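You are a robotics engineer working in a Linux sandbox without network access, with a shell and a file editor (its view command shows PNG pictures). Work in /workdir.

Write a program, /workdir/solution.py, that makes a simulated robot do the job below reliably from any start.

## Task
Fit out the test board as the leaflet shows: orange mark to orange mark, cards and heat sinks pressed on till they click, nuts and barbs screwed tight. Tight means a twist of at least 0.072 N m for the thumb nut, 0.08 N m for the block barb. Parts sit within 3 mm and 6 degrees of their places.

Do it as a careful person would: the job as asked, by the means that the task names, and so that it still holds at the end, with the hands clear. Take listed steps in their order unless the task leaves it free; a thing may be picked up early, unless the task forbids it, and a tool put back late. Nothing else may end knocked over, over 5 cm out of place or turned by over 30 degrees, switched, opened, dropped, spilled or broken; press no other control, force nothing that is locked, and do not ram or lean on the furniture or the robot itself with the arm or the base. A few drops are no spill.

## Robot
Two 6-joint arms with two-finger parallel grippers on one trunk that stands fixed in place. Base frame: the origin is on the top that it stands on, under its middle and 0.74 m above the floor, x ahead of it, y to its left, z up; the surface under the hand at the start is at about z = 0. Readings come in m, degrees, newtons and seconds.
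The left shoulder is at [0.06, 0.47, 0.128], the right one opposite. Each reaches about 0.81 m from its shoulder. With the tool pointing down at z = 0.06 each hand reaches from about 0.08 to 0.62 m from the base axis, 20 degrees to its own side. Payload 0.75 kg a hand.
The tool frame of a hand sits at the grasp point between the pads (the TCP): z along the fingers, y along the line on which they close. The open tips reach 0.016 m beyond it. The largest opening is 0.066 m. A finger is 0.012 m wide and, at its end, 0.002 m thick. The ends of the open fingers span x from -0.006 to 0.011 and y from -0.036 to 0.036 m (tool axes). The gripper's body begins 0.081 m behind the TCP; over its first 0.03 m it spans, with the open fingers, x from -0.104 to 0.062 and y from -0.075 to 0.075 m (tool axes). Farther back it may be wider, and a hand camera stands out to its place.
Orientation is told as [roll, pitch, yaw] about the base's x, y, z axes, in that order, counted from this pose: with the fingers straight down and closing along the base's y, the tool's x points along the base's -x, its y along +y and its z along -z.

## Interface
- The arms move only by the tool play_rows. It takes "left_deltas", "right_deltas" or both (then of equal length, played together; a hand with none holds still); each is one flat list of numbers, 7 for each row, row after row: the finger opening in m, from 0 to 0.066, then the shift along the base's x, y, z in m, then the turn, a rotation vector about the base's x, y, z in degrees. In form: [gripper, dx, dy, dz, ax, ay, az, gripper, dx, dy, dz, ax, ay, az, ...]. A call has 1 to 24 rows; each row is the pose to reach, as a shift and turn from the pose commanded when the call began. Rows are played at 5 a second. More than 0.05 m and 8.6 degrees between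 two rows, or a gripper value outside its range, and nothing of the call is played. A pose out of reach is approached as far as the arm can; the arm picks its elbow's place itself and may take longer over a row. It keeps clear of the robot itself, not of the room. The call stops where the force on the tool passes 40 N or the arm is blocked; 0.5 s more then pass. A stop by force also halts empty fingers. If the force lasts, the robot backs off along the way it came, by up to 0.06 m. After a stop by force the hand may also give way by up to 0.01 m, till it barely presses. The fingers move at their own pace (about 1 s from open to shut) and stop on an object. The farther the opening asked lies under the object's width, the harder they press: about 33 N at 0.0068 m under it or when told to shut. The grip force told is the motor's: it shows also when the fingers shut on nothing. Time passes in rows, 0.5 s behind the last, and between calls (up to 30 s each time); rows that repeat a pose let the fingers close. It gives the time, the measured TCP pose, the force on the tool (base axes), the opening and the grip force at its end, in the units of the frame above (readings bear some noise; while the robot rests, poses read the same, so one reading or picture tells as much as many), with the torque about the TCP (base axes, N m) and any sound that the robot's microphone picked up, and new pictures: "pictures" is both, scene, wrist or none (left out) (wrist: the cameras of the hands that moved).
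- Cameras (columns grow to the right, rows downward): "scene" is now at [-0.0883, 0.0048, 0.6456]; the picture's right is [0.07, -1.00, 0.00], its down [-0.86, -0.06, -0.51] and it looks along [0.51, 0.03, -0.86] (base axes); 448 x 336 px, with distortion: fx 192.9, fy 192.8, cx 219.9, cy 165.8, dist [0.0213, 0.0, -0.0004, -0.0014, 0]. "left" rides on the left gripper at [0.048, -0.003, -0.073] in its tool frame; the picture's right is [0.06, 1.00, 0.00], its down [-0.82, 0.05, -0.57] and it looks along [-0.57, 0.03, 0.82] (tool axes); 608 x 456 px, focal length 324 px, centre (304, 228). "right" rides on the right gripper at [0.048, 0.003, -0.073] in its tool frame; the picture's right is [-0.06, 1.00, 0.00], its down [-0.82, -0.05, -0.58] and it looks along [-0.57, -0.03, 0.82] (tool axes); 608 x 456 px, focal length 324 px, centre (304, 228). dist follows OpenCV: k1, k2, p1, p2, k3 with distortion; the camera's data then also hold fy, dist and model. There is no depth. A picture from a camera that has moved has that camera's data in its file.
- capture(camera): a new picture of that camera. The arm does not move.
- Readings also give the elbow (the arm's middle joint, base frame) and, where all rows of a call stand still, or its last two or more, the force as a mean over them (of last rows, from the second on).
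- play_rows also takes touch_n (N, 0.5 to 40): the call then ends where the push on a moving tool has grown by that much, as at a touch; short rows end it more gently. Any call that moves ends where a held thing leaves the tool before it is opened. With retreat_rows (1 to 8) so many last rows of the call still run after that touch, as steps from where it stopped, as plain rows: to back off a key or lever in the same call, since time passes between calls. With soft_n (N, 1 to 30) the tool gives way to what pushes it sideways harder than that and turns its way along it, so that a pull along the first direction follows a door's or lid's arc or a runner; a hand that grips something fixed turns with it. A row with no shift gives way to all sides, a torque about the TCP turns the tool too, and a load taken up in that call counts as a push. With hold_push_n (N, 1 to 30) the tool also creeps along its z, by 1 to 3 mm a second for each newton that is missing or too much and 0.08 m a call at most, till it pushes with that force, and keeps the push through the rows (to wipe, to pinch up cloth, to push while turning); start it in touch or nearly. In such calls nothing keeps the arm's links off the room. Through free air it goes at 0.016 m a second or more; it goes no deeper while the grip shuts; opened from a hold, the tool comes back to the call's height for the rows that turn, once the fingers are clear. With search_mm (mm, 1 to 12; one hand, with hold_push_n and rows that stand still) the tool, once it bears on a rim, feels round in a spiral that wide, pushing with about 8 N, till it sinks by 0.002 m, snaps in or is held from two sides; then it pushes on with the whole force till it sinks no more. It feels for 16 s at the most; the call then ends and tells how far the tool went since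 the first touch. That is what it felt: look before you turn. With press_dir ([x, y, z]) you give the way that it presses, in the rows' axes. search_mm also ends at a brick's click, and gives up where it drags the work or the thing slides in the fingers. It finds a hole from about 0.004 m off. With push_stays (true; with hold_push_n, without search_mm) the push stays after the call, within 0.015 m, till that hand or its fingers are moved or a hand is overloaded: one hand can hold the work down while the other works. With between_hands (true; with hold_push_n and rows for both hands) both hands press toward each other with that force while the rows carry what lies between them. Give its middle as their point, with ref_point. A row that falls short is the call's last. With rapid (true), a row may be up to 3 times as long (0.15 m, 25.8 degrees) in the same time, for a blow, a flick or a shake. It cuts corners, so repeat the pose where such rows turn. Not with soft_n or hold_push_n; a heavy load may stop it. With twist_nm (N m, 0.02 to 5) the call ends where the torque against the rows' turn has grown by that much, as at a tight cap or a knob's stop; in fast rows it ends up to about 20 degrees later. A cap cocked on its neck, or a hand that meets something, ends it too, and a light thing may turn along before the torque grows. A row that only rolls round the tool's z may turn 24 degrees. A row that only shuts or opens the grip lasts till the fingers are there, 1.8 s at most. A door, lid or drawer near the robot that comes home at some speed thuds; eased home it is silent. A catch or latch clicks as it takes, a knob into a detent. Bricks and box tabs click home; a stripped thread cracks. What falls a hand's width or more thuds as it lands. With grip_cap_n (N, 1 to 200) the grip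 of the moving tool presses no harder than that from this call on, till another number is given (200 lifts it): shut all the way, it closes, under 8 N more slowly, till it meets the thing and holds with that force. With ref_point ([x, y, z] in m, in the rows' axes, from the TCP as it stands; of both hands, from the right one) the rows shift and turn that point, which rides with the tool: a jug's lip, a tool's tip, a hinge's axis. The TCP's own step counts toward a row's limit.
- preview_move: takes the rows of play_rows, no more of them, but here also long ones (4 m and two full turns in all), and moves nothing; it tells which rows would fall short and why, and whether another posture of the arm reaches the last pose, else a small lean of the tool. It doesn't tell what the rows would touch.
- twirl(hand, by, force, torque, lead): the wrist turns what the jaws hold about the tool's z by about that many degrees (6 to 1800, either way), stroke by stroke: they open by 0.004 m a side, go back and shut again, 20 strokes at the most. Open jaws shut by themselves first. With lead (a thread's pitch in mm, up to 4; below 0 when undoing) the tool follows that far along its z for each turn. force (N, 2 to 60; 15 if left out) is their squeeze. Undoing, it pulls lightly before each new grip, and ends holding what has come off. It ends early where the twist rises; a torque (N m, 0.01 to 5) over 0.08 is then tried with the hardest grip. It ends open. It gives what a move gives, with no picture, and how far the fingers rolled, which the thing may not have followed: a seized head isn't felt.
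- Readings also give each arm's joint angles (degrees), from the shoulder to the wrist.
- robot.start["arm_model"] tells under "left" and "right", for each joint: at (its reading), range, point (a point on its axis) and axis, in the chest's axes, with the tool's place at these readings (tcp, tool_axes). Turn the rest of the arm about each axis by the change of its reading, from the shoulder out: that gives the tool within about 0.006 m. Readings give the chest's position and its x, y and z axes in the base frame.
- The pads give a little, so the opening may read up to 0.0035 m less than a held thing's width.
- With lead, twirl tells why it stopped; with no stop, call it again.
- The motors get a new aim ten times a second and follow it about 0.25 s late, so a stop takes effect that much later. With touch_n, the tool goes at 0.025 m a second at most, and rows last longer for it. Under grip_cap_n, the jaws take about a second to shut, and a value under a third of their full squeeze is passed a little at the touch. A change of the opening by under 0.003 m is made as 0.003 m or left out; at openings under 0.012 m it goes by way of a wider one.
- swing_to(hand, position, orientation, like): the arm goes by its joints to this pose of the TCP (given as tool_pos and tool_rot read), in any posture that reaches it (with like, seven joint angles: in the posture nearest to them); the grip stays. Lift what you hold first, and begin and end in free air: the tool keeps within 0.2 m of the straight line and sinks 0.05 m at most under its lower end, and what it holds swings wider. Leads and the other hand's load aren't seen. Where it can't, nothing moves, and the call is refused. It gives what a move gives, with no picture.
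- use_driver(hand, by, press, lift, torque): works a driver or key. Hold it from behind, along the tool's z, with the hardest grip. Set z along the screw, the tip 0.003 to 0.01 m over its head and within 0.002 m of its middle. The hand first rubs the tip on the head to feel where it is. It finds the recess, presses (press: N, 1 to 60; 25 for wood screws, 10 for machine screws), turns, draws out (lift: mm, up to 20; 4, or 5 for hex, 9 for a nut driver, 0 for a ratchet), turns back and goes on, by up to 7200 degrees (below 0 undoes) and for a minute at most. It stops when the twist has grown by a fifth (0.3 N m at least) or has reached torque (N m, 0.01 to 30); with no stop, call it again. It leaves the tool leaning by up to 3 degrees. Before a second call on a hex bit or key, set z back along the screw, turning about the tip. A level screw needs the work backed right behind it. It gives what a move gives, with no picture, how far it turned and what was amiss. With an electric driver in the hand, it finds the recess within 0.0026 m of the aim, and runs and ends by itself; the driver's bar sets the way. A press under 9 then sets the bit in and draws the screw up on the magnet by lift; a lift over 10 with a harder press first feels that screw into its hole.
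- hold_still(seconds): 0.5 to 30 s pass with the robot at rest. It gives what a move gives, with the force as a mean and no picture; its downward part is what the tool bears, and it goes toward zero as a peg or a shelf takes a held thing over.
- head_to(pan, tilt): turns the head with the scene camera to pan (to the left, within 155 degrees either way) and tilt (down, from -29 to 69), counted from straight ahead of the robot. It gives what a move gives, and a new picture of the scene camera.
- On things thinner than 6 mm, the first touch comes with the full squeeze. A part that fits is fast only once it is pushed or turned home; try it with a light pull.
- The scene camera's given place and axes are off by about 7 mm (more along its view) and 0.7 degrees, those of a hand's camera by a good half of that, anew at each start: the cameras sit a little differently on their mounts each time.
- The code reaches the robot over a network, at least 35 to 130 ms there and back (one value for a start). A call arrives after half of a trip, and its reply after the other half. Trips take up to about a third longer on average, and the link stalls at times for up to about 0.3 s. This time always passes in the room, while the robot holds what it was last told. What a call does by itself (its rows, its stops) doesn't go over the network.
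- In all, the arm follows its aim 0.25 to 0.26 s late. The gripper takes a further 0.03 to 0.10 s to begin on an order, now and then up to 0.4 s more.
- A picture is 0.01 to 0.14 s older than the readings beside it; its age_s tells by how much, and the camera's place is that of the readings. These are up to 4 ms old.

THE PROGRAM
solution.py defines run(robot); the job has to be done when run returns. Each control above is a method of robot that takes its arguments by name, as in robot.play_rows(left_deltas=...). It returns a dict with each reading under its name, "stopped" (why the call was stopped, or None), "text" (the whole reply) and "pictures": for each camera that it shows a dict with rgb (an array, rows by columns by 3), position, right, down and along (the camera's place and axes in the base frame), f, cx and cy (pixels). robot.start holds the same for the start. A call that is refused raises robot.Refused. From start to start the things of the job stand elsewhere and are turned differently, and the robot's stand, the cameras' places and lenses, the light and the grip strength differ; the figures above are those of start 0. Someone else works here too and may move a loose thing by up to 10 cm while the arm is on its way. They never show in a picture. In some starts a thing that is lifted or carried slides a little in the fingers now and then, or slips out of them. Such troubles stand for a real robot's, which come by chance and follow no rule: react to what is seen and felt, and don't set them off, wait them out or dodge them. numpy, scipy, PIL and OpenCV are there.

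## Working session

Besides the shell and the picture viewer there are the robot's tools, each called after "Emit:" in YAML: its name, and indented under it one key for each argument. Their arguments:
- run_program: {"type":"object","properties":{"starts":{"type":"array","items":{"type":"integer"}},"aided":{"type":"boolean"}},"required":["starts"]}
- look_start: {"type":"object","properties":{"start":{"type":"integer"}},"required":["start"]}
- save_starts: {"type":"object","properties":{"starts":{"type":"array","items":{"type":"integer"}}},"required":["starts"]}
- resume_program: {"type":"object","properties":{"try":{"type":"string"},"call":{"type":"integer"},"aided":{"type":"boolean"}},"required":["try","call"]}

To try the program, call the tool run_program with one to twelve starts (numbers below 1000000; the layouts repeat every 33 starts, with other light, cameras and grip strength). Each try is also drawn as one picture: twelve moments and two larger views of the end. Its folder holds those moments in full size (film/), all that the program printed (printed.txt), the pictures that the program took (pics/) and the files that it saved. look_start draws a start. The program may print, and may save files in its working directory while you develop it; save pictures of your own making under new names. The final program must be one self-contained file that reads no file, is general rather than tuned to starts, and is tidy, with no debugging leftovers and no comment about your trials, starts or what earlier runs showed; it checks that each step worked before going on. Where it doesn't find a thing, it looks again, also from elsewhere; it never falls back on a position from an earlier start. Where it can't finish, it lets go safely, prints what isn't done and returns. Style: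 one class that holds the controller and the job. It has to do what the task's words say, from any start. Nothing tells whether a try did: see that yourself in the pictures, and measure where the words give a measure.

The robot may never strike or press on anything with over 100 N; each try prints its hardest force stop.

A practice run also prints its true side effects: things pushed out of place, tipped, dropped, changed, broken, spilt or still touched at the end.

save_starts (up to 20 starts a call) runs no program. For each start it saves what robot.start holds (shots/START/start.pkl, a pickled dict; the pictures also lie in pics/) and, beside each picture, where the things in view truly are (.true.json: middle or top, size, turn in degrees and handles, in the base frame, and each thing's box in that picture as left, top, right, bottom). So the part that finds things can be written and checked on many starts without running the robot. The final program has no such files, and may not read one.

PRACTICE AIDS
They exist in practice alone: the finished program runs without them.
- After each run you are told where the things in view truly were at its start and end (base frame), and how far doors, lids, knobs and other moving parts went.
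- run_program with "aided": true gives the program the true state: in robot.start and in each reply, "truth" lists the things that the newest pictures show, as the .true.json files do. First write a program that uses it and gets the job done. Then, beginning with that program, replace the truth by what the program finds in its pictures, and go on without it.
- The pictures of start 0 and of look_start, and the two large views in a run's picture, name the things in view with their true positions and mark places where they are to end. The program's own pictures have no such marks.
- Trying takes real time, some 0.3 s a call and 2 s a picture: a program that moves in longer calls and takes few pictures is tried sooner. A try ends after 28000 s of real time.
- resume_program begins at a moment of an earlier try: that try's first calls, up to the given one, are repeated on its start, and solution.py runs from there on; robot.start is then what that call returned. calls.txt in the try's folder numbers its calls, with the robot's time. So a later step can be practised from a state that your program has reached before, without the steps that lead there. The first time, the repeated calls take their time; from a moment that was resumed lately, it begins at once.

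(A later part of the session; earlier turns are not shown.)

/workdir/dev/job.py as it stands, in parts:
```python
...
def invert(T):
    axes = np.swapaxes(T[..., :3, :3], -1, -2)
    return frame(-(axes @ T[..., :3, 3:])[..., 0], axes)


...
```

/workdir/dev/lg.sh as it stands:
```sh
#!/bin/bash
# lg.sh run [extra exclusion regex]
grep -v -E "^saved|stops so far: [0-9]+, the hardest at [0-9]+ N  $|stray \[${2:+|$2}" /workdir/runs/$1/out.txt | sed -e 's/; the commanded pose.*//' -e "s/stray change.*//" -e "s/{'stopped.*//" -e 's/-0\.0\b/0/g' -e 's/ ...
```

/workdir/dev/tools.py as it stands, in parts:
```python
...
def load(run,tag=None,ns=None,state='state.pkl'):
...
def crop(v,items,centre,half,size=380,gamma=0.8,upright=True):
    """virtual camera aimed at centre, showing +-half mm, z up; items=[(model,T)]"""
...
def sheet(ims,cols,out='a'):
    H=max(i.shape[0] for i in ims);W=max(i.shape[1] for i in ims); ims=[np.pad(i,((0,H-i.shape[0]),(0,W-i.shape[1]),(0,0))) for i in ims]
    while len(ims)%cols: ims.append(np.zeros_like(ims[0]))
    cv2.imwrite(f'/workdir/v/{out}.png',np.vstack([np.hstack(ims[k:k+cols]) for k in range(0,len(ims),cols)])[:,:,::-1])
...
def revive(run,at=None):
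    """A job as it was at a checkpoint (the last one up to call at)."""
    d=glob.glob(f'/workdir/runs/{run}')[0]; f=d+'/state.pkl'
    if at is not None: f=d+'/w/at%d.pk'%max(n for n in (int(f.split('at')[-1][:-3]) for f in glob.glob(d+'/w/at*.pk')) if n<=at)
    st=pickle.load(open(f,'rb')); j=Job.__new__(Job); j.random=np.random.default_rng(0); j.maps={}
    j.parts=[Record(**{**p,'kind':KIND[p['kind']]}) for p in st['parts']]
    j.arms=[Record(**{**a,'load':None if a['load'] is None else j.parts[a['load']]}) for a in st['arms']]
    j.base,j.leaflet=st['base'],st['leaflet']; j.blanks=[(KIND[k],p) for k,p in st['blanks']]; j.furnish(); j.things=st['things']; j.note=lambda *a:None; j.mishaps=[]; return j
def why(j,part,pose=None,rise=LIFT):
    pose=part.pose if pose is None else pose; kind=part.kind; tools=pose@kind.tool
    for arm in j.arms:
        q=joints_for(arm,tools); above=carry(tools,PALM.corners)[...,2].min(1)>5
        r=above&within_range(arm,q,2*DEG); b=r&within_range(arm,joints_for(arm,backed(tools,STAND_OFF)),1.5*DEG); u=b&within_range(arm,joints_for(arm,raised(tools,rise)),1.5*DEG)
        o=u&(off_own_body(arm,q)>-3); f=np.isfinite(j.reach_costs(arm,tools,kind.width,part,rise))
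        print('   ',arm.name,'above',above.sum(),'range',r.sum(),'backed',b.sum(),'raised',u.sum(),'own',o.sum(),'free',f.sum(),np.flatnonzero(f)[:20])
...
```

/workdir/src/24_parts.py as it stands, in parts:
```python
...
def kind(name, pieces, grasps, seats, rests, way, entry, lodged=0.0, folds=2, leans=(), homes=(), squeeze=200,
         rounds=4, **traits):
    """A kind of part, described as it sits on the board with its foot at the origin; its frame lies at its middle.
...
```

```bash
cd /workdir/dev; ./lg.sh 031_start88 'stroke|regrip|saved|tighten| other |stand-off|arrived|settled| press (8|12|16|20) ' | awk '/===== graphics/{f++} f>=1' | cut -c1-170 | grep -v "doubtful False" | head -150
```

```text
===== graphics card t 2509.7
1405 examined 0.58 [0 0 0.5 | 0 0 0] 6.07 left graphics card at [191.7 322.3 8.4] up [ 1. 0. -0.] 1.00
 take graphics card left 65 lean 0 w 50 fits False
1413 closed -1.60 32.80 
1415 grip [0.4 0 -0.4 | 0.3 0 0.5] 0.56 [0.3 0 -0.9 | 0.3 0 0.5] False 
 hand over from left
1419 grip [0 0 0.2 | -0.3 0.1 0] 0.49 [0.3 0 -0.7 | 0.1 0.2 0.5] True 
 take graphics card right 8 lean 74 w 16.5 fits True
1429 closed -0.40 33.00 
1434 grip [0.3 0 -0.7 | 0.3 0.4 0.2] 0.75 [0.5 0 0 | 0.3 0.6 0.2] False 
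1440 grip [2.9 0 -0.5 | 0 -0.2 0.1] 0.51 [3.4 0.1 -0.4 | 0.3 0.4 0.3] True 
1443 grip [0 0 0 | 0 -0.1 0] 0.54 [3.4 0.1 -0.5 | 0.2 0.3 0.3] True 
1445 aimed [0.3 0.3 15.5 | -0.1 0 0.2] 
1446 dipped [-0.3 -0.3 6.1 | -0.9 0.7 0.5] [-3.2 -5.8 -0.2] 
1447 lowered [0.4 0 2.5 | -0.5 0.9 0.2] [-3.8 -5.9 6.3] 
1449 grip [-0.1 -0.2 0.2 | 0.2 0.5 0.1] 0.51 [3.3 -0.1 -0.2 | 0.5 0.8 0.4] True 
1449 lodged 2.44 
 1451 play_rows heard: snap 
1462 verified [0.6 -0.5 5.4 | 1.0 -1.6 0.3] 0.57 proud 6.87 graphics card at [127.2 9.5 53.4] up [0.03 0.02 1. ] 
Setback: no clear way for the right arm.
1470 examined 0.58 [0 0 1.5 | 0 0 0] 0.02 left graphics card at [127.2 16.3 47.1] up [-0.02 0. 1. ] 0.95
 take graphics card left 0 lean 1 w 16.5 fits True
1478 closed -0.40 33.10 
 1479 play_rows heard: pop 
1480 grip [2.1 0.1 1.4 | -0.1 -3.6 0.5] 0.43 [1.9 0.1 0.9 | -0.1 -3.4 0.5] False 
1485 grip [1.4 -2.1 -7.8 | 3.8 7.8 -0.3] 0.27 [3.3 -2.0 -6.9 | 3.7 4.4 0.2] True 
1488 grip [-1.7 -1.1 4.0 | 1.1 -4.5 -0.6] 0.42 [1.6 -3.1 -2.9 | 4.8 -0.2 -0.2] True 
1492 aimed [-0.1 1.2 15.3 | -2.4 -0.3 0.1] 
1493 dipped [-1.0 2.0 7.7 | -1.9 0.2 0] [-1.9 2.7 -0.7] 
1494 lowered [-2.2 1.8 0.7 | -1.7 0.4 0] [-1.4 0.8 1.7] 
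1496 grip [-7.1 -0.5 -0.2 | 0.9 0 0] 0.39 [-5.5 -3.6 -3.1 | 5.7 -0.2 -0.2] True 
1496 lodged 1.11 
1499 grip [-1.3 0.4 -0.1 | -0.7 0 0] 0.36 [-6.8 -3.1 -3.1 | 5.0 -0.2 -0.2] True 
1502 grip [-0.1 -0.1 0.3 | 0.3 0.1 0] 0.38 [-6.9 -3.3 -2.8 | 5.3 -0.1 -0.2] True 
1503 aimed [0.1 -0.3 18.2 | 0 0.1 0.1] 
1504 dipped [-0.5 0.6 10.1 | 0.8 0.7 0] [-3.5 3.9 -0.5] 
1505 lowered [-0.3 0.1 -0.2 | 0.9 0.8 0] [ 0.3 -0.5 -0.1] 
1507 grip [0.7 -0.7 -0.3 | 1.2 -0.1 0] 0.39 [-6.2 -3.9 -3.1 | 6.5 -0.2 -0.2] True 
1507 lodged -0.11 
1512 press 24 [ 1.6 -0.3 17.2] -0.67 False 
1513 press 28 [ 2.4 -2.1 18.5] -0.67 False 
1514 press 32 [ 3.1 -3.3 20.9] -0.67 False 
1515 press 36 [ 1.5 -1.7 23.1] -0.67 False 
1526 verified [1.8 0.9 6.1 | 1.7 -2.2 0.9] 0.25 proud 8.58 graphics card at [128.4 10.9 54.1] up [0.04 0.03 1. ] 
1540 verified [1.5 -1.5 -1.2 | -1.3 -2.8 -0.9] 0.23 proud 0.86 graphics card at [128.1 8.5 46.8] up [ 0.05 -0.02 1. ] 
1556 verified [0 0.3 3.9 | 0.7 0 -0.6] 0.22 proud 4.80 graphics card at [126.6 10.3 51.9] up [0. 0.01 1. ] 
1570 verified [0.6 0.1 2.1 | 1.3 -1.6 0.6] 0.24 proud 4.03 graphics card at [127.1 10.1 50.1] up [0.03 0.02 1. ] 
Setback: the graphics card is not home.
1576 not found graphics card at [127.1 10.1 50.1] up [0.03 0.02 1. ] 0.69
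Setback: the graphics card is not where it was.
 search graphics card [127.15 10.13 50.12]
1591 doubtful True graphics card at [163.8 24.5 17.6] up [ 0.96 -0. -0.3 ] 0.96
1596 examined 0.57 [0 0 0 | 0 0 0] 16.61 right graphics card at [163.6 24.5 18.5] up [ 0.95 0. -0.32] 0.97
 take graphics card right IMPROVISED skew 14 span 52 lean 24 w 50.0 fits False
1604 closed -50.00 25.70 
Setback: the fingers missed the graphics card.
1613 examined 0.60 [0 0 0 | 0 0 0] 16.50 left graphics card at [170.5 31. 18.5] up [ 0.95 -0. -0.32] 1.02
 take graphics card left IMPROVISED skew 10 span 52 lean 31 w 50.0 fits False
1623 closed 0.20 32.30 
1625 grip [-1.6 1.1 -0.2 | -2.7 -1.8 -0.7] 0.46 [-1.4 1.1 0.4 | -2.7 -1.7 -0.7] False 
 hand over from left
 1626 play_rows stopped in row 6 (left hand): the held thing left the tool
Setback: stopped in row 6 (left hand): the held thing left the tool
1635 not found graphics card at [114.2 -29.1 36.6] up [ 0.92 -0.11 0.36] 0.43
Setback: the graphics card is not where it was.
 search graphics card [114.24 -29.09 36.57]
1656 doubtful True graphics card at [174.2 16.5 12.2] up [ 1. 0.01 -0.08] 1.00
1663 examined 0.63 [0 0 0 | 0 0 0] 12.10 right graphics card at [174.2 16.5 12.1] up [ 1. 0.02 -0.08] 1.02
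 take graphics card right IMPROVISED skew 0 span 52 lean 34 w 50.0 fits False
1672 closed -0.40 33.00 
1674 grip [0.9 0.3 0 | -0.3 0.1 -0.3] 0.62 [1.4 0.3 0.8 | -0.3 0.1 -0.3] False 
 hand over from right
1679 grip [0.2 -0.2 0.1 | -0.2 0.2 0.2] 0.55 [1.6 0.2 0.9 | -0.6 0.2 -0.1] True 
 take graphics card left 1 lean 67 w 16.5 fits True
1686 closed -0.40 32.80 
1691 grip [-0.5 0.1 0.2 | -0.7 0.3 0.8] 0.61 [-0.2 0.1 0 | -0.7 0.6 0.8] False 
1698 grip [1.7 -0.1 -0.9 | 0.4 -0.3 -0.3] 0.49 [1.5 0 -0.9 | -0.3 0.3 0.5] True 
1701 grip [0.1 -0.2 0.1 | 0 -0.2 -0.2] 0.47 [1.6 -0.2 -0.8 | -0.3 0.1 0.3] True 
1703 aimed [0 -0.1 17.2 | 0.3 -0.3 0.1] 
1704 dipped [0.2 0.6 9.7 | 0.7 0.2 0.1] [-2.3 2.2 -1.3] 
1705 lowered [0.2 0.5 2.5 | 0.7 0.1 0.2] [-0.2 1.5 7.1] 
1707 grip [-0.2 0 0.3 | 0.2 -0.1 0] 0.48 [1.4 -0.2 -0.5 | -0.1 0 0.3] True 
1707 lodged 2.32 
 1708 play_rows heard: snap 
1719 verified [0.7 0 3.5 | 0 0.6 0] 0.65 proud 3.58 graphics card at [127.2 10. 51.5] up [-0.01 -0. 1. ] 
1732 press 24 [ 2.4 -1.7 19. ] 0.06 False 
1733 press 28 [-1.9 3.5 17.5] 0.07 False 
1734 press 32 [ 3.4 -2.2 22.7] -0.01 False 
1735 press 36 [-1.9 1.4 21.4] 0.11 False 
1736 press 40 [ 1.6 -2.4 29.1] 0.01 False 
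1737 press 44 [-2.1 3. 27.3] 0.04 False 
1738 press 48 [ 4.5 -4.6 33.4] 0.04 False 
1739 press 52 [ 4.9 -4.9 35. ] -0.01 False 
1746 verified [0 0.2 1.0 | 1.1 0.1 0] 0.58 proud 2.49 graphics card at [126.5 10.2 49. ] up [-0. 0.02 1. ] 
LEFT []
```

```bash
cd /workdir/dev; ./lg.sh 031_start90 'stroke|regrip|saved|tighten| other |stand-off|arrived|settled| press (8|12|16|20) ' | awk '/===== graphics/{f++} f>=1' | cut -c1-170 | grep -v "doubtful False" | head -70; cat ../src/75_plan.py
```

```text
===== graphics card t 2498.1
1455 examined 0.63 [0 0 0.6 | 0 0 0] inf left graphics card at [-258.9 205.4 8.5] up [ 1. 0. -0.] 1.00
1455 shove inf 128 0 
Setback: no grasp gets the graphics card fitted.
1461 examined 0.62 [0 0 -0.2 | 0 0 0] inf left graphics card at [-259.3 205.9 9. ] up [ 1. 0.01 -0.01] 1.00
1461 shove inf 126 0 
Setback: no grasp gets the graphics card fitted.
1467 examined 0.63 [0 0 -0.1 | 0 0 0] inf left graphics card at [-259.2 205.7 8.8] up [ 1. 0.01 -0.01] 1.01
1467 shove inf 127 0 
Setback: no grasp gets the graphics card fitted.
1473 examined 0.68 [0 0 0.7 | 0 0 0] inf left graphics card at [-258.9 205.4 8.4] up [ 1. -0. 0.] 1.06
1473 shove inf 127 0 
Setback: no grasp gets the graphics card fitted.
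1479 examined 0.69 [0 0 0.6 | 0 0 0] inf left graphics card at [-259.1 205.6 8.4] up [ 1. 0. -0.] 1.18
1479 shove inf 127 0 
Setback: no grasp gets the graphics card fitted.
1485 examined 0.67 [0 0 0.3 | 0 0 0] inf left graphics card at [-258.9 205.5 8.5] up [ 1. -0. -0.] 1.07
1485 shove inf 127 0 
Setback: no grasp gets the graphics card fitted.
1491 examined 0.70 [0 0 0.6 | 0 0 0] 23.81 left graphics card at [-259.2 205.6 8.5] up [ 1. 0. -0.] 1.11
 take graphics card left IMPROVISED skew 36 span 42 lean 46 w 50.0 fits False
1499 closed -37.00 33.20 
Setback: the graphics card has slipped out.
1509 not found graphics card at [-223. 184.4 24. ] up [ 0.96 0.11 -0.28] 0.52
Setback: the graphics card is not where it was.
 search graphics card [-223.05 184.39 24.03]
1524 examined 0.62 [0 0 0.1 | 0 0 0] 25.58 left graphics card at [-273.5 218.2 8.9] up [ 1. 0. -0.01] 0.98
 take graphics card left IMPROVISED skew 36 span 38 lean 43 w 50.0 fits False
1537 closed -32.70 33.00 
Setback: the graphics card has slipped out.
 hand over from left
 1542 play_rows stopped in row 10 (left hand): the held thing left the tool
Setback: stopped in row 10 (left hand): the held thing left the tool
 hand over from left
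1550 grip [-3.4 8.6 0.8 | -12.0 3.7 10.0] 0.18 [-3.2 8.6 2.1 | -12.0 4.1 9.9] True 
 hand over from left
1555 grip [1.2 -8.2 10.4 | 9.2 -7.8 -11.6] 0.27 [-2.0 0.5 12.5 | -3.0 -3.2 -2.1] True 
 take graphics card right 18 lean 55 w 16.5 fits True
1563 closed -16.50 25.70 
Setback: the fingers missed the graphics card.
 hand over from left
Setback: no clear way for the left arm.
 hand over from left
Setback: no clear way for the left arm.
 hand over from left
Setback: no clear way for the left arm.
 hand over from left
Setback: no clear way for the left arm.
 hand over from left
Setback: no clear way for the left arm.
GAVE UP the graphics card does not get fitted
Setback: no clear way for the left arm.
Setback: no clear way for the left arm.
Setback: no clear way for the left arm.
Setback: no clear way for the left arm.
Setback: no clear way for the left arm.
Setback: no clear way for the left arm.
LEFT [('graphics card', 1)]

    # -------------------------------------------------------------------------- choosing grasps

    def reach_costs(self, arm, tools, widths, part, rise):
        """What it costs to have the hand at each of the tool frames around the part; infinite where it can't.

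        The hand must also get to stand back from there, and to rise by that much. Frames cost more near the robot itself
        and the ends of the joints' ranges, with the elbow almost stretched, and where something has gone wrong."""
        shape, tools = tools.shape[:-2], tools.reshape(-1, 4, 4)
        widths, q = np.broadcast_to(widths, shape).ravel(), joints_for(arm, tools)
        rows = np.flatnonzero(within_range(arm, q) & (carry(tools, PALM.corners)[..., 2].min(1) > 5))
        ends = np.repeat(q[None], 3, 0)
        if len(rows):
            ends[1:, rows] = joints_for(arm, backed(tools[rows], STAND_OFF)), joints_for(arm, raised(tools[rows], rise))
        rows, costs = rows[within_range(arm, ends[:, rows], 0.3 * DEG).all(0)], np.full(len(q), np.inf)
        for width in np.unique(widths[rows]):
            own = rows[widths[rows] == width]
            for end, play, cost in ((0, PLAY[0], np.inf), (1, PLAY[0], 0.6), (0, PLAY[1], 0.0)):
                own = own[self.is_free(arm, ends[end, own], 0, min(width + play, 66), part, alone=True)]
                costs[own] = cost
        costs[rows] += 0.3 * np.maximum(5 - off_own_body(arm, q[rows]), 0)
        slack = np.abs(ends[..., None, :] - JOINT_RANGE[arm.name]).min(2) / DEG
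        costs += 0.4 * (np.maximum(1 - slack[0] / (15, 15, 15, 20, 15, 40), 0) ** 2).sum(1)
        costs += np.maximum(2.5 - slack.min((0, 2)), 0) + np.maximum(1.85 - q[:, 2] / (29 * DEG), 0) ** 2
        for mishap in self.mishaps:
            costs += 1.5 * (length(carry(tools, HAND_MARKS) - carry(mishap, HAND_MARKS)).mean(1) < 22)
        return costs.reshape(shape)

    def grasp_costs(self, part, poses, rise):
        """The costs of all grasps at each of the part's poses (arms x poses x grasps)."""
        kind = part.kind
        return kind.cost + np.array([self.reach_costs(arm, poses[:, None] @ kind.tool, kind.width, part, rise)
                                     for arm in self.arms])

    def free_seats(self, kind):
        taken = [part.seat for part in self.parts if part.kind is kind]
        return [seat for seat in range(len(kind.seats)) if seat not in taken]

    def table_places(self, part, rests):
        """Poses in which the part can be put down on the bare table, half of them within reach of both arms."""
        kind, heights = part.kind, self.heights(part)[0]
        count = np.clip(15000 // len(kind.grasps), 80, 400)
        room = cv2.distanceTransform(np.uint8(heights <= heights.min()), cv2.DIST_L2, 3)
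        spots = np.c_[self.random.uniform(*TABLE, (20000, 2)), np.zeros(20000)]
        spots = spots[room.take(cell_of(spots)) > kind.radius + 12]
        shared = np.max([length(spots - arm.shoulder[:3, 3]) for arm in self.arms], 0)
        spots = np.vstack([self.random.choice(spots[np.argsort(shared)[:960]], count), spots[length(spots) < 420][:count]])
        rests = rests[self.random.choice(len(rests), len(spots)) * (self.random.random(len(spots)) < 0.4)]
        rests = rests @ spins_of(kind)[self.random.integers(kind.folds or 1, size=len(spots))]
        return on_table(kind, frame(spots) @ about(Z, self.random.uniform(0, 2 * np.pi, len(spots))) @ rests)

    def meeting_places(self, count):
        """Poses in the air between the arms at which one can hand a part to the other."""
        spots = carry(self.base, self.random.uniform((190, -70, 170), (400, 70, 330), (count, 3)))
        return frame(spots, Rotation.from_quat(self.random.normal(size=(count, 4))).as_matrix())

    def hands_agree(self, kind, first, width):
        """Which of a kind's grasps leave room for another hand that holds the part with the first."""
        bodies = hand_bodies(first, width + PLAY[1])
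        points = np.array([hand_points(width + PLAY[1])[0] for width in kind.width])
        places = carry(kind.tool, points)
        return ~touching(places, 6 + 6 * (points[..., 2] < -40), bodies).any(1)

    def plan(self, part, thorough, aside=False):
        """What it costs to get the part fitted from each grasp of each arm, and from each stop on the way.

        thorough: with stops at all. aside: the part is to be put down on the table in any case."""
        kind = part.kind
        seats = (kind.seats[self.free_seats(kind), None] @ spins_of(kind)[:kind.folds or 1]).reshape(-1, 4, 4)
        final = np.where(kind.fits, self.grasp_costs(part, seats, kind.entry + 25).min(1), np.inf)
        plan = Record(held=final, table=np.zeros((0, 4, 4)), air=np.zeros((0, 4, 4)))
        if not (thorough or aside):
            return plan
        plan.table = self.table_places(part, kind.rests)
        at_rest = self.grasp_costs(part, plan.table, LIFT)
        if kind.radius > 50:
            plan.air = self.meeting_places(900)
            in_air = self.grasp_costs(part, plan.air, 0)
            clash = np.where([self.hands_agree(kind, *grasp) for grasp in zip(kind.tool, kind.width)], 0, np.inf)
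        for _ in range(3):
            plan.from_table = STOP_COST + (at_rest + plan.held[:, None]).min((0, 2))
            held = (at_rest + plan.from_table[:, None]).min(1)
            if len(plan.air):
                plan.from_air = STOP_COST + in_air + plan.held[:, None]
                onward = np.array([(plan.from_air[::-1] + row).min(2) for row in clash]).transpose(1, 2, 0)
                held = np.minimum(held, (in_air + onward).min(1))
            plan.held = np.minimum(final, held)
        if aside:
            plan.from_table, plan.air = np.minimum(plan.from_table, 20), plan.air[:0]
            plan.held = (at_rest + plan.from_table[:, None]).min(1)
        return plan

    def choose_grasp(self, part, plan):
        """The best of the listed grasps of a resting part: its cost, the arm and the grasp."""
        costs = self.grasp_costs(part, part.pose[None], LIFT)[:, 0] + plan.held
        costs += self.random.uniform(0, 0.02, costs.shape)
        side, number = np.unravel_index(np.argmin(costs), costs.shape)
        return costs[side, number], self.arms[side], part.kind.grasps[number]

    def table_stops(self, arm, part, grip, width, plan):
        """The cost and the pose at which the hand best lets go of the part at one of the plan's places on the table.

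        Where the hand would get too low, it sets the part down tilted or drops it a little."""
        righting = unit(np.cross((plan.table @ invert(grip))[:, :3, 2], -Z))
        best = np.inf, None
        for degrees, height, cost in ((0, 0, 0), (7, 0, 1.5), (0, 3, 2), (12, 2, 4), (20, 3, 9)):
            if cost + plan.from_table.min() < best[0]:
                poses = nudged(plan.table, np.c_[0 * righting, degrees * DEG * righting])
                poses = raised(on_table(part.kind, poses), height)
                costs = cost + np.minimum(plan.from_table, 20) + self.reach_costs(arm, poses @ invert(grip), width, part, LIFT)
                best = min(best, (costs.min(), poses[np.argmin(costs)]), key=lambda stop: stop[0])
        return best

    def air_stops(self, arm, part, grip, width, plan):
        """What it costs to pass the part on, at each of the plan's places in the air and to each grasp."""
        if not len(plan.air):
            return np.full((1, 1), np.inf)
        costs = self.reach_costs(arm, plan.air @ invert(grip), width, part, 0)[:, None] + plan.from_air[int(arm is self.arms[0])]
        return np.where(self.hands_agree(part.kind, invert(grip), width), costs, np.inf)

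    def improvise(self, part, plan):
        """Grasps for a part that the listed ones don't get at, each with its cost and its arm."""
        kind, found = part.kind, []
        numbers, tools, starts, skews = stray_grasps(kind, self.random, 60000)
        steep = np.flatnonzero(((part.pose @ starts)[:, 2, 2] < -0.3) & (skews < 45 * DEG))
        for arm in self.arms:
            rows = steep[within_range(arm, joints_for(arm, part.pose @ starts[steep]))][:3000]
            for rim in (-2.5, 2):
                ends = between_fingers(kind, tools[rows], rim)
                rows = rows[(np.abs(ends * [[-1], [1]] - kind.width[numbers[rows]] / 2) < 0.8).all(0)]
            low, high = between_fingers(kind, starts[rows], 2)
            centred, spans = starts[rows] @ frame(np.outer(low + high, Y) / 2), 2 * np.ceil((high - low) / 2)
            costs = 4 + skews[rows] / (4 * DEG) + length(carry(invert(tools[rows]), kind.bulk[None])[:, 0, ::2] - (3, 10)) / 15
            costs += 2 * self.reach_costs(arm, part.pose @ centred, spans, part, LIFT) + np.where(spans > 61, np.inf, 0)
            for k in np.argsort(costs)[:min(np.isfinite(costs).sum(), 5)]:
                grasp = Record(tool=tools[rows[k]], start=centred[k], width=kind.width[numbers[rows[k]]], span=spans[k], fits=False)
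                if not touching(carry(grasp.start, hand_points(grasp.span + 2)[0]), 0, [(kind.model, UPRIGHT)]).any():
                    hold = arm, part, invert(grasp.tool), grasp.width, plan
                    found.append((costs[k] + min(self.table_stops(*hold)[0], self.air_stops(*hold).min(), 25), arm, grasp))
        return found

    def best_grasp(self, part, aside):
        """The cost, the arm and the grasp by which a resting part is best taken, and the plan for what follows."""
        for thorough in (False, True):
            plan = self.plan(part, thorough, aside)
            best = self.choose_grasp(part, plan)
            if best[0] < STOP_COST or aside:
                break
        for bar in (6, 12, 20, 30):
            if len(plan.table) and best[0] > plan.from_table.min() + bar:
                best = min([best, *self.improvise(part, plan)], key=lambda option: option[0])
        return *best, plan
```

```bash
cd /workdir/dev; cat > /tmp/a.py <<'E'
from tools import *
ims=[]
V,st=load('031_start93',ns=[1694,1696,1566,1567])
for v in V: ims.append(crop(v,[],(0,-102,35),90,420) if v.n>1600 else cv2.resize(v.rgb,(560,420)))
V,st=load('031_start90',ns=range(1380,1600))
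print([v.n for v in V])
sheet(ims,4)
E
./py /tmp/a.py
```

```text
[1380, 1382, 1383, 1389, 1390, 1404, 1406, 1408, 1410, 1413, 1419, 1423, 1424, 1426, 1427, 1435, 1436, 1449, 1451, 1453, 1455, 1459, 1461, 1465, 1467, 1471, 1473, 1477, 1479, 1483, 1485, 1489, 1491, 1494, 1501, 1507, 1509, 1514, 1516, 1518, 1520, 1522, 1524, 1527, 1539, 1549, 1550, 1554, 1555, 1558]
```

View /workdir/v/a.png

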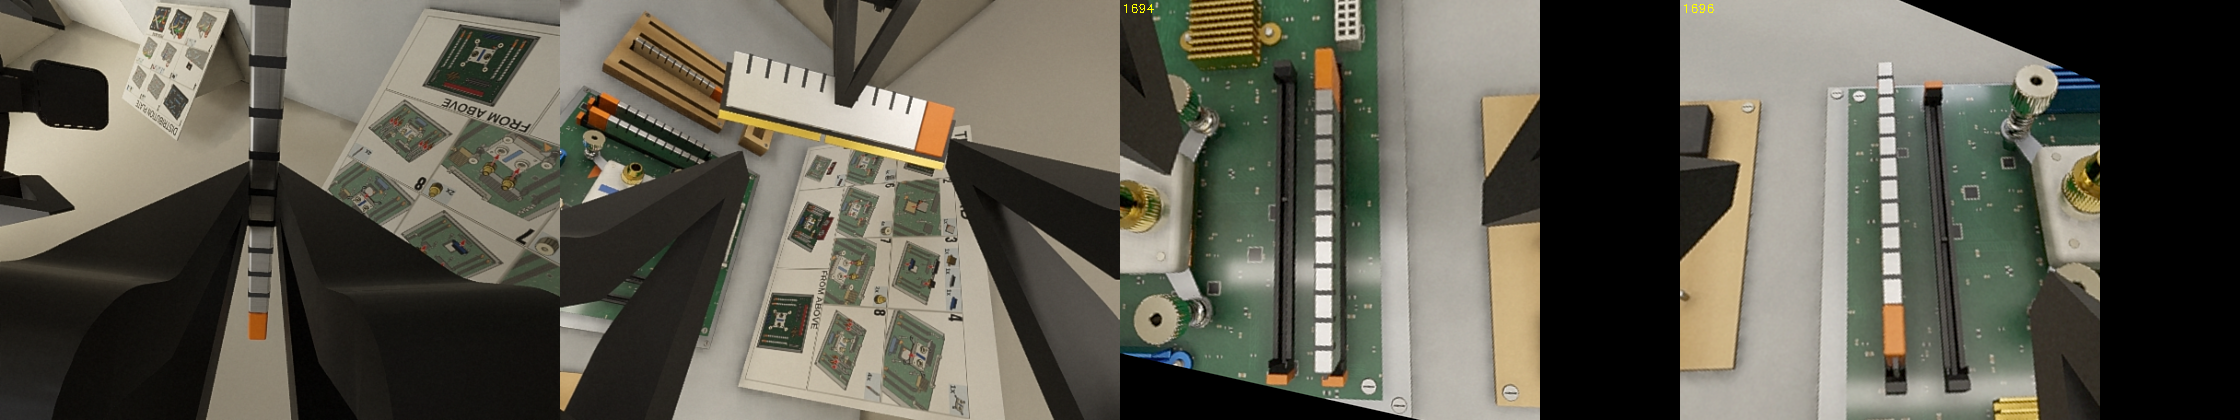

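```bash
cd /workdir/dev; cat > /tmp/a.py <<'E'
from tools import *
ims=[]
V,st=load('031_start90',ns=[1453,1455,1494,1501,1539,1550])
for v in V: ims.append(v.rgb)
sheet(ims,3)
j=revive('031_start90',1452)
p=[p for p in j.parts if p.kind.name=='graphics card'][0]; print(p.pose, invert(j.base)@p.pose, [ (a.name,a.shoulder[:3,3]) for a in j.arms])
why(j,p)
E
./py /tmp/a.py; cat ../src/22_room.py; sed -n 95,208p ../src/24_parts.py
```

```text
[[  -0.     -0.16    0.99 -258.74]
 [  -0.01   -0.99   -0.16  205.36]
 [   1.     -0.01   -0.     10.24]
 [   0.      0.      0.      1.  ]] [[ -0.    -0.16   0.99   0.84]
 [ -0.01  -0.99  -0.16 280.88]
 [  1.    -0.01  -0.    10.24]
 [  0.     0.     0.     1.  ]] [('left', array([-199.68,  394.47,  128.  ])), ('right', array([-199.68, -545.53,  128.  ]))]
    left above 16 range 0 backed 0 raised 0 own 0 free 0 []
    right above 16 range 0 backed 0 raised 0 own 0 free 0 []
STUDS, MEMORY_ROWS = grid((44, -44), (40, -40)), (78, -78, 102, -102)
POSTS = [(92, 85), (92, 5), (92, -27), (92, -69), (-68, 29), (-68, -29)]
RACK_ROWS = (187, 219, 251, 283)


def slot(half):
    """A card slot along x, with a tower at each end."""
    return [box(2 * half, 8.4, (14, 21.7)), box((-half, 9 - half), 8.4, (14, 29.7)),
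            box((half - 9, half), 8.4, (14, 29.7))]


def trough(outer, inner, floor, top):
    """A block with a groove; outer and inner are each a range in x and one in y."""
    (x0, x1), (y0, y1), (a0, a1), (b0, b1) = *outer, *inner
    return [box(*outer, (0, floor), seen=False), box((x0, a0), (y0, y1), (0, top)), box((a1, x1), (y0, y1), (0, top)),
            box((x0, x1), (y0, b0), (0, top)), box((x0, x1), (b1, y1), (0, top))]


BOARD = build([
    box((-92, 156), 268, (0, 5)), box((-82, 146), 244, (5, BOARD_TOP)), box(51.4, 44, (14, 17.8)),
    box((82, 102), (12, 78), (14, 16.5)), box((77, 107), (-63, -33), (14, 16.5)), box((-74, -62), 44, (14, 16.5)),
    box((82, 122), (107, 118), (14, 27)), box((82, 136), (-119, -106), (14, 29)),
    *[drum(4, (14, 23.5), at) for at in POSTS], *[drum(8, (14, 26.8), at) for at in STUDS],
    *[drum(4, (14, 53.7), at) for at in STUDS], *placed(frame((134, 10, 0)) @ about(Z, np.pi / 2), slot(48.8)),
    *[piece for y in MEMORY_ROWS for piece in placed(frame(y * Y), slot(73))]], 3)
PCB = build(BOARD.pieces[1:], 200)
STORES = build([
    *[piece for y in RACK_ROWS for piece in trough(((-88, 72), (y - 16, y + 16)), ((-76, 60), (y - 4, y + 4)), 4, 18)],
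    *trough(((105, 149), (172, 348)), ((116, 134), (184, 336)), 4, 28),
    box((-85, 59), (-348, -172), (0, 4)), box((-73, -49), (-221, -195), (0, 14)),
    *[drum(3.4, (0, 10), at) for at in grid((-13, 27), (-197, -239, -281, -323))],
    *[piece for y in (-272, -318) for piece in ring(22, 14.2, (0, 10), (-58, y))]], 3)
RACK = build([box((-88, 72), (171, 299), (0, 18)), box((105, 149), (172, 348), (0, 28))], 200)
ROOM = build([box((-460, 440), (630, 640), (0, 3000)), box((432, 440), (-760, 640), (0, 3000)),
              box((-88, 160), (-760, -450), (0, 22)), box((-75, 145), (-760, -470), (0, 105)),
              box((215, 440), (-760, -580), (0, 280))], 200)
MAST = build([drum(96, (0, 50)), drum(80, (0, 110)), drum(60, (0, 900))], 200)
ARM_FOOT = build([drum(212, (-128, -116)), drum(136, (-128, -40)), box((-195, 0), 115, (-128, -55))], 200)
LEAFLET = build([solid(np.vstack([grid((-96, 96), (-210, 210), [0]), grid([52.5], (-210, 210), [265])]), seen=False),
                 mark([(-96.3, -210, 0), (-96.3, 210, 0), (52.2, 210, 265), (52.2, -210, 265)], (-0.87, 0, 0.49), 'grey')], 6)
# The leaflet may stand anywhere in here until it has been seen.
LEAFLET_ROOM = build([solid(np.vstack([grid((205, 440), (-275, 310), [0]), grid((355, 440), (-275, 310), [275])]))], 200)
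TABLE = np.array([(-360, -440), (415, 595)])
MAP_CORNER, MAP_SHAPE = np.array([-460, -760]), (900, 1400)
MARGINS, SIDE_MARGINS = (0.8, 3, 7, 14, 24), (1, 3, 8, 12, 20)

# ------------------------------------------------------------------------------------ the hands

TIP, PAD_MIDDLE = 16.0, 3.2


def finger(side):
    """One finger with its inner face at y = 0. The marks are the lines of its outline that the camera sees."""
    body = np.array([(-1.7, 0, TIP), (8.2, 0, TIP), (-1.7, 1.8, TIP), (8.2, 1.8, TIP), (15.3, 13, -15), (-10, 13, -15),
                     (-22, 0, -57), (26, 0, -57), (-22, 26, -57), (26, 26, -57), *grid((-22, 26), (0, 26), [-74])])
    lines = np.array([(body[3], body[4]), (body[1], body[0]), (body[0], (-13.3, 2.8, -30))])
    flip, toward = np.array([1, side, 1]), unit((48, 0, -73))
    return build([solid(body * flip, seen=False)], 2), build(
        [box(1, 1, (-300, -299), seen=False), *[mark(line * flip, toward) for line in lines]], 2)


def outline_points(model, spacing):
    """Points all over a model, about that far apart."""
    dense = build([solid(piece.corners) for piece in model.pieces if piece.normal is None], spacing / 2)
    points = np.vstack([dense.edges[:, :3], dense.skin[:, :3]])
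    return np.vstack([model.corners, points[np.unique(np.floor(points / spacing), axis=0, return_index=True)[1]]])


FINGERS, FINGER_LINES = ({side: finger(side)[k] for side in (-1, 1)} for k in (0, 1))
PALM = build([box(44, 152, (-99, -73)), box((-104, 25), 50, (-137, -96)), box((-124, -60), 50, (-145, -112)),
              box((20, 66), 44, (-112, -66)), box(64, 64, (-225, -130))], 200)
UPPER = build([box(44, 56, (110, 270)), box((-25, 85), 96, (255, 325))], 200)
FORE = build([box(50, 96, (-25, 90)), box(56, 64, (90, 325))], 200)
FINGER_POINTS = np.vstack([points[(points[:, 2] <= high) & (points[:, 2] > low)] for points, high, low in (
    (outline_points(FINGERS[1], 3.5), TIP, 6), (outline_points(FINGERS[1], 8), 6, -25),
    (outline_points(FINGERS[1], 16), -25, -80))])
PALM_POINTS = np.vstack([outline_points(build(PALM.pieces[:-1], 200), 18), outline_points(build(PALM.pieces[-1:], 200), 40)])
UPPER_POINTS, FORE_POINTS = outline_points(UPPER, 70), outline_points(FORE, 70)
HAND_MARKS = np.array([(0, 0, TIP), (0, 75, -75), (0, -75, -75)])


def hand_points(opening):
    """Points on the hand, and for each the least margin (a place in MARGINS) that it keeps."""
    one = FINGER_POINTS + opening / 2 * Y
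    points = np.vstack([one, one * (1, -1, 1), PALM_POINTS])
    return points, (points[:, 2] < 6).astype(int) + (points[:, 2] < -40)


def off_own_body(arm, q):
    """About how much nearer to the arm's foot or to the mast the robot, going by its readings, would let the hand get."""
    tools, room = frame(SHOULDERS[arm.name]) @ forward(q), np.full(len(q), 99.0)
    for axis, radii, least in ((SHOULDERS[arm.name][:2], (108, 116, 118, 112, 102, 114, 118), 76), ((0, 0), (58,) * 7, 36)):
        near = length(tools[:, :2, 3] - axis) < 310
        x, y, z = np.moveaxis(carry(np.float32(tools[near]), np.float32(hand_points(66)[0][::3])) - (*axis, 0), -1, 0)
        limit = np.interp(np.abs(np.arctan2(y, x)), np.arange(7) * 20 * DEG, radii) - np.maximum(np.abs(z - 66) - 31, 0)
        room[near] = np.minimum(room[near], (np.hypot(x, y) - np.maximum(limit, least)).min(1))
    return room


def hand_bodies(tool, opening):
    return [(FINGERS[side], tool @ frame(side * opening / 2 * Y)) for side in (-1, 1)] + [(PALM, tool)]


def touching(points, margin, bodies):
    """Which points come nearer to one of the bodies (a model and its frame) than the margin."""
    hit, margin = np.zeros(points.shape[:-1], bool), np.broadcast_to(margin, points.shape[:-1])
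    for model, T in bodies:
        corners = carry(T, model.corners)
        near = ((points > corners.min(0) - MARGINS[-1]) & (points < corners.max(0) + MARGINS[-1])).all(-1)
        if near.any():
            hit[near] |= distance_to(model, carry(invert(T), points[near])) < margin[near]
    return hit


def heap(heights, model, T):
    """Raises a height map (1 mm cells, heights in 0.1 mm) to the top of a model."""
    normals = model.planes[:, :3] @ T[:3, :3].T
    planes = np.float32(np.c_[normals, model.planes[:, 3] - normals @ T[:3, 3] - 0.2])
    solids = [piece for piece in model.pieces if piece.normal is None]
    for piece, own in zip(solids, np.split(planes, model.firsts[1:])):
        corners = carry(T, piece.corners)[:, :2] - MAP_CORNER
        low, high = np.clip([corners.min(0), corners.max(0) + 2], 0, MAP_SHAPE).astype(int)
        x, y = (np.arange(low[k], high[k], dtype=np.float32) + MAP_CORNER[k] for k in (0, 1))
        top, bottom = np.full((2, len(x), len(y)), [[[3000]], [[-1000]]], np.float32)
        for a, b, c, d in own:
            level = -(a * x[:, None] + b * y + d) / (c if abs(c) > 1e-5 else 1e-5)
            top, bottom = (np.minimum(top, level), bottom) if c > -1e-5 else (top, np.maximum(bottom, level))
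        window = heights[low[0]:high[0], low[1]:high[1]]
        window[:] = np.maximum(window, np.where(top >= bottom, 10 * top - 2, 0))


def cell_of(points):
    i = np.clip(points[..., 0] + np.float32(0.5 - MAP_CORNER[0]), 0, MAP_SHAPE[0] - 1).astype(np.int32)
    j = np.clip(points[..., 1] + np.float32(0.5 - MAP_CORNER[1]), 0, MAP_SHAPE[1] - 1).astype(np.int32)
    return i * MAP_SHAPE[1] + j


def height_at(heights, points):
    return heights.take(cell_of(points)) / 10


def with_margins(heights):
    """The height map grown by each of the margins."""
    return np.stack([cv2.dilate(heights, np.ones((2 * side + 1,) * 2, np.uint8)) + np.int16(10 * margin)
                     for side, margin in zip(SIDE_MARGINS, MARGINS)])
    return kind('mounting spring', pieces, round_grasps(12, 18, 9, 5, 20), [(x, y, 29.4) for x, y in STUDS],
                [UPRIGHT, ON_SIDE], 'lay', 24.2, folds=0)


def thumb_nut():
    pieces = [*ring(17.6, 4.8, (5, 16), colour='grey')[:2], *ring(11.6, 4.8, (0, 5.1), colour='grey')[::2]]
    return kind('thumb nut', pieces, round_grasps(17.6, 16, 10.5, 7.5, 0), [(x, y, 46.7) for x, y in STUDS],
                [UPRIGHT, ON_SIDE, UPSIDE_DOWN], 'screw', 7, 4.1, folds=0, pitch=0.7, torque=0.072)


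def barb():
    pieces = [drum(12.4, (0, 5.5), colour='gold'), drum(19.6, (4.7, 15.9), colour='gold'),
              drum(11.5, (15, 20.8), colour='gold'), mark(circle(9.1, 29), Z), mark(circle(9.5, 0), -Z),
              *[solid(np.vstack([circle(13.3, low), circle(10.9, high)]), 'gold') for low, high in ((19.8, 24.2), (24, 29))]]
    return kind('block barb', pieces, round_grasps(19.6, 29, 10.2, 3.5, 0), [(0, y, 45.6) for y in (22, -22)],
                [UPRIGHT, ON_SIDE], 'screw', 3.9, 3.9, folds=0, rounds=0, pitch=1.3, torque=0.08)


def memory_stick():
    pieces = [box((-46, 63), 6.6, (7, 36), 'grey'), box((-63, -46.1), 6.8, (7, 36), 'orange'),
              box(133.4, 1.3, (0, 31), 'dark'), *[patch((x - 0.8, x + 0.8), 6.6, 36) for x in np.linspace(-36, 53, 10)]]
    grasps = [grasp for x in (0, -20, 20) for grasp in jaws((x, 0, 28), Y, 6.8, 7, (0, 15, 30), fits=30, cost=abs(x) / 15)]
    grasps += [grasp for x in (-52, 52) for grasp in jaws((x, 0, 27), Y, 6.8, 6, (0, 25, 50, 90), fits=-1, cost=0.5)]
    grasps += [grasp for x in (-40, 0, 40) for y in (-1, 1) for grasp in jaws((x, 0, 18), Z, 36, 2, (0,), y * Y, -1, 1)]
    return kind('memory stick', pieces, grasps, [(0, y, 16.8) for y in MEMORY_ROWS],
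                [about(X, np.pi / 2), about(X, -np.pi / 2)], 'press', 13, 4.2, folds=1,
                homes=[(-8, y, 22) for y in RACK_ROWS])


def graphics_card():
    face = frame((0, 0, 39.3), np.array([Y, -Z, -X]).T)
    fans = [mark(circle(size, 15.7, (y, 0)), Z, colour) for y in (-34, 34) for size, colour in ((42, 'dark'), (14, None))]
    pieces = [box(1.6, 150, (13.9, 64), 'dark'), box(1.6, 85, (7.9, 14.4), 'dark'), box(1.6, 85, (0, 8), 'gold'),
              *placed(face, [rounded_box(141.6, 49.2, (0.7, 15.7), 2, 'red'), *fans])]
    grasps = [grasp for y in (0, -20, 20)
              for grasp in jaws((-7.45, y, 54), X, 16.5, 9, (0, 15, 30), fits=30, cost=abs(y) / 15)]
    grasps += [grasp for y in (-55, 55) for grasp in jaws((-7.45, y, 50), X, 16.5, 9, (0, 45, 90), fits=-1, cost=1)]
    grasps += [grasp for y in (-1, 1) for x in (-1, 1) for aslant in (-0.15, 0, 0.3, 0.6)
               for grasp in jaws((-7.45, 56 * y, 39), Z, 50, 5, (0,), unit((x, -aslant * y, 0)), -1, 1 + abs(aslant))]
    return kind('graphics card', pieces, grasps, [(134, 10, 16)], [ON_OTHER_SIDE, ON_SIDE], 'press', 13.7, 3, folds=1,
                homes=[(125, 260, 36)], leans=about(Y, np.radians([-60, -30, 0, 30, 60, -120, 120])))


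# In the leaflet's order.
KINDS = [processor(), heat_sink('long heat sink', 22, 70, 13, 7, 'grey', (92, 45, 16.5)),
         heat_sink('square heat sink', 32, 32, 15, 9, 'gold', (92, -48, 16.5)),
         heat_sink('narrow heat sink', 14, 48, 20, 4, 'blue', (-68, 0, 16.5)),
         water_block(), spring(), thumb_nut(), barb(), memory_stick(), graphics_card()]
SPRING, BARB = KINDS[5], KINDS[7]
COILS = build([drum(10, (-8, 8), colour='grey', seen=False), *[drum(10.6, (z, z + 1.2)) for z in np.arange(-6.6, 6, 2.4)]], 1)
SMALL_KINDS = [kind for kind in KINDS if not kind.folds]
LARGE_KINDS = [KINDS[k] for k in (9, 4, 8, 3, 2, 1, 0)]


def between_fingers(kind, tools, rim):
    """From where to where the part extends along the closing line, within the fingers' outline grown by the rim."""
    points = np.float32(np.vstack([kind.model.edges[:, :3], kind.model.skin[::2, :3]]))
    extents = []
    for some in np.array_split(np.float32(invert(tools)), len(tools) // 200 + 1):
        x, y, z = np.moveaxis(carry(some, points), -1, 0)
        inside = (z < TIP + rim) & (np.abs(x - PAD_MIDDLE) < 5 + rim + 0.24 * (TIP - z))
        extents.append(np.c_[np.where(inside, y, 99).min(1), np.where(inside, y, -99).max(1)])
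    return np.vstack(extents).T


def stray_grasps(kind, random, count):
    """Listed grasps, shifted and turned at random on the faces that they close on, and set askew to them.

    Gives the listed ones' numbers, the tool's frames when shut and before that, and the skews."""
    numbers, pads = random.integers(len(kind.grasps), size=count), frame((PAD_MIDDLE, 0, TIP - 4))
    shifts, skews = random.normal(size=(2, count, 3)) * (1, 0, 1) * random.random((2, count, 1))
    shut = kind.tool[numbers] @ pads @ frame(shifts * (2 + 0.2 * kind.radius)) @ about(Y, random.uniform(0, 7, count))
    return numbers, shut @ invert(pads), shut @ turn(skews * 24 * DEG) @ invert(pads), length(skews) * 24 * DEG


def rivals_of(kind):
    """The kinds that may be taken for this one from afar."""
    return [kind] if kind.folds else SMALL_KINDS


def at_home(kind, poses):
    """At which of the poses the part stands in a groove of its rack."""
    return (length(poses[:, None, :3, 3] - kind.homes[:, :3, 3]) < 6).any(1) & (poses[:, 2, 2] > 0.985)


def proud_of(kind, pose, seat):
    """How far a part stands over its seat: a round one at its middle, any other at its highest corner."""
    rises = (carry(pose, kind.model.corners) - carry(seat, kind.model.corners))[:, 2]
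    return rises.max() if kind.folds else rises.mean()


def on_table(kind, poses):
    return raised(poses, -carry(poses, kind.model.corners)[..., 2:].min(-2))


def right_way_up(kind, poses):
    """A spring is alike at both ends, so it is never noted as upside down."""
    return np.where((poses[..., 2:3, 2:3] < -0.5) & (kind is SPRING), poses @ UPSIDE_DOWN, poses)


def spins_of(kind):
    """The turns about its z axis that leave a part as it was."""
    count = kind.folds or 24
    return about(Z, np.arange(count) * 2 * np.pi / count)


def levelled(kind, pose):
    """The pose, with a round part's y axis level; and that set straight on its nearest rest."""
    if not kind.folds:
        pose = facing(pose[:3, 2], np.cross(Z, pose[:3, 2]) + 0.3 * Y * (abs(pose[2, 2]) > 0.98), pose[:3, 3])
        pose = pose @ about(Z, np.pi * (pose[2, 0] > 0.5))
    ups = np.vstack([kind.rests[:, 2, :3], -kind.rests[:, 2, :3], Z]) @ pose[:3, :3].T
    up = ups[np.argmax(ups[:, 2])]
    return pose, nudged(pose, np.r_[0, 0, 0, unit(np.cross(up, Z)) * np.arccos(min(up[2], 1))])
```

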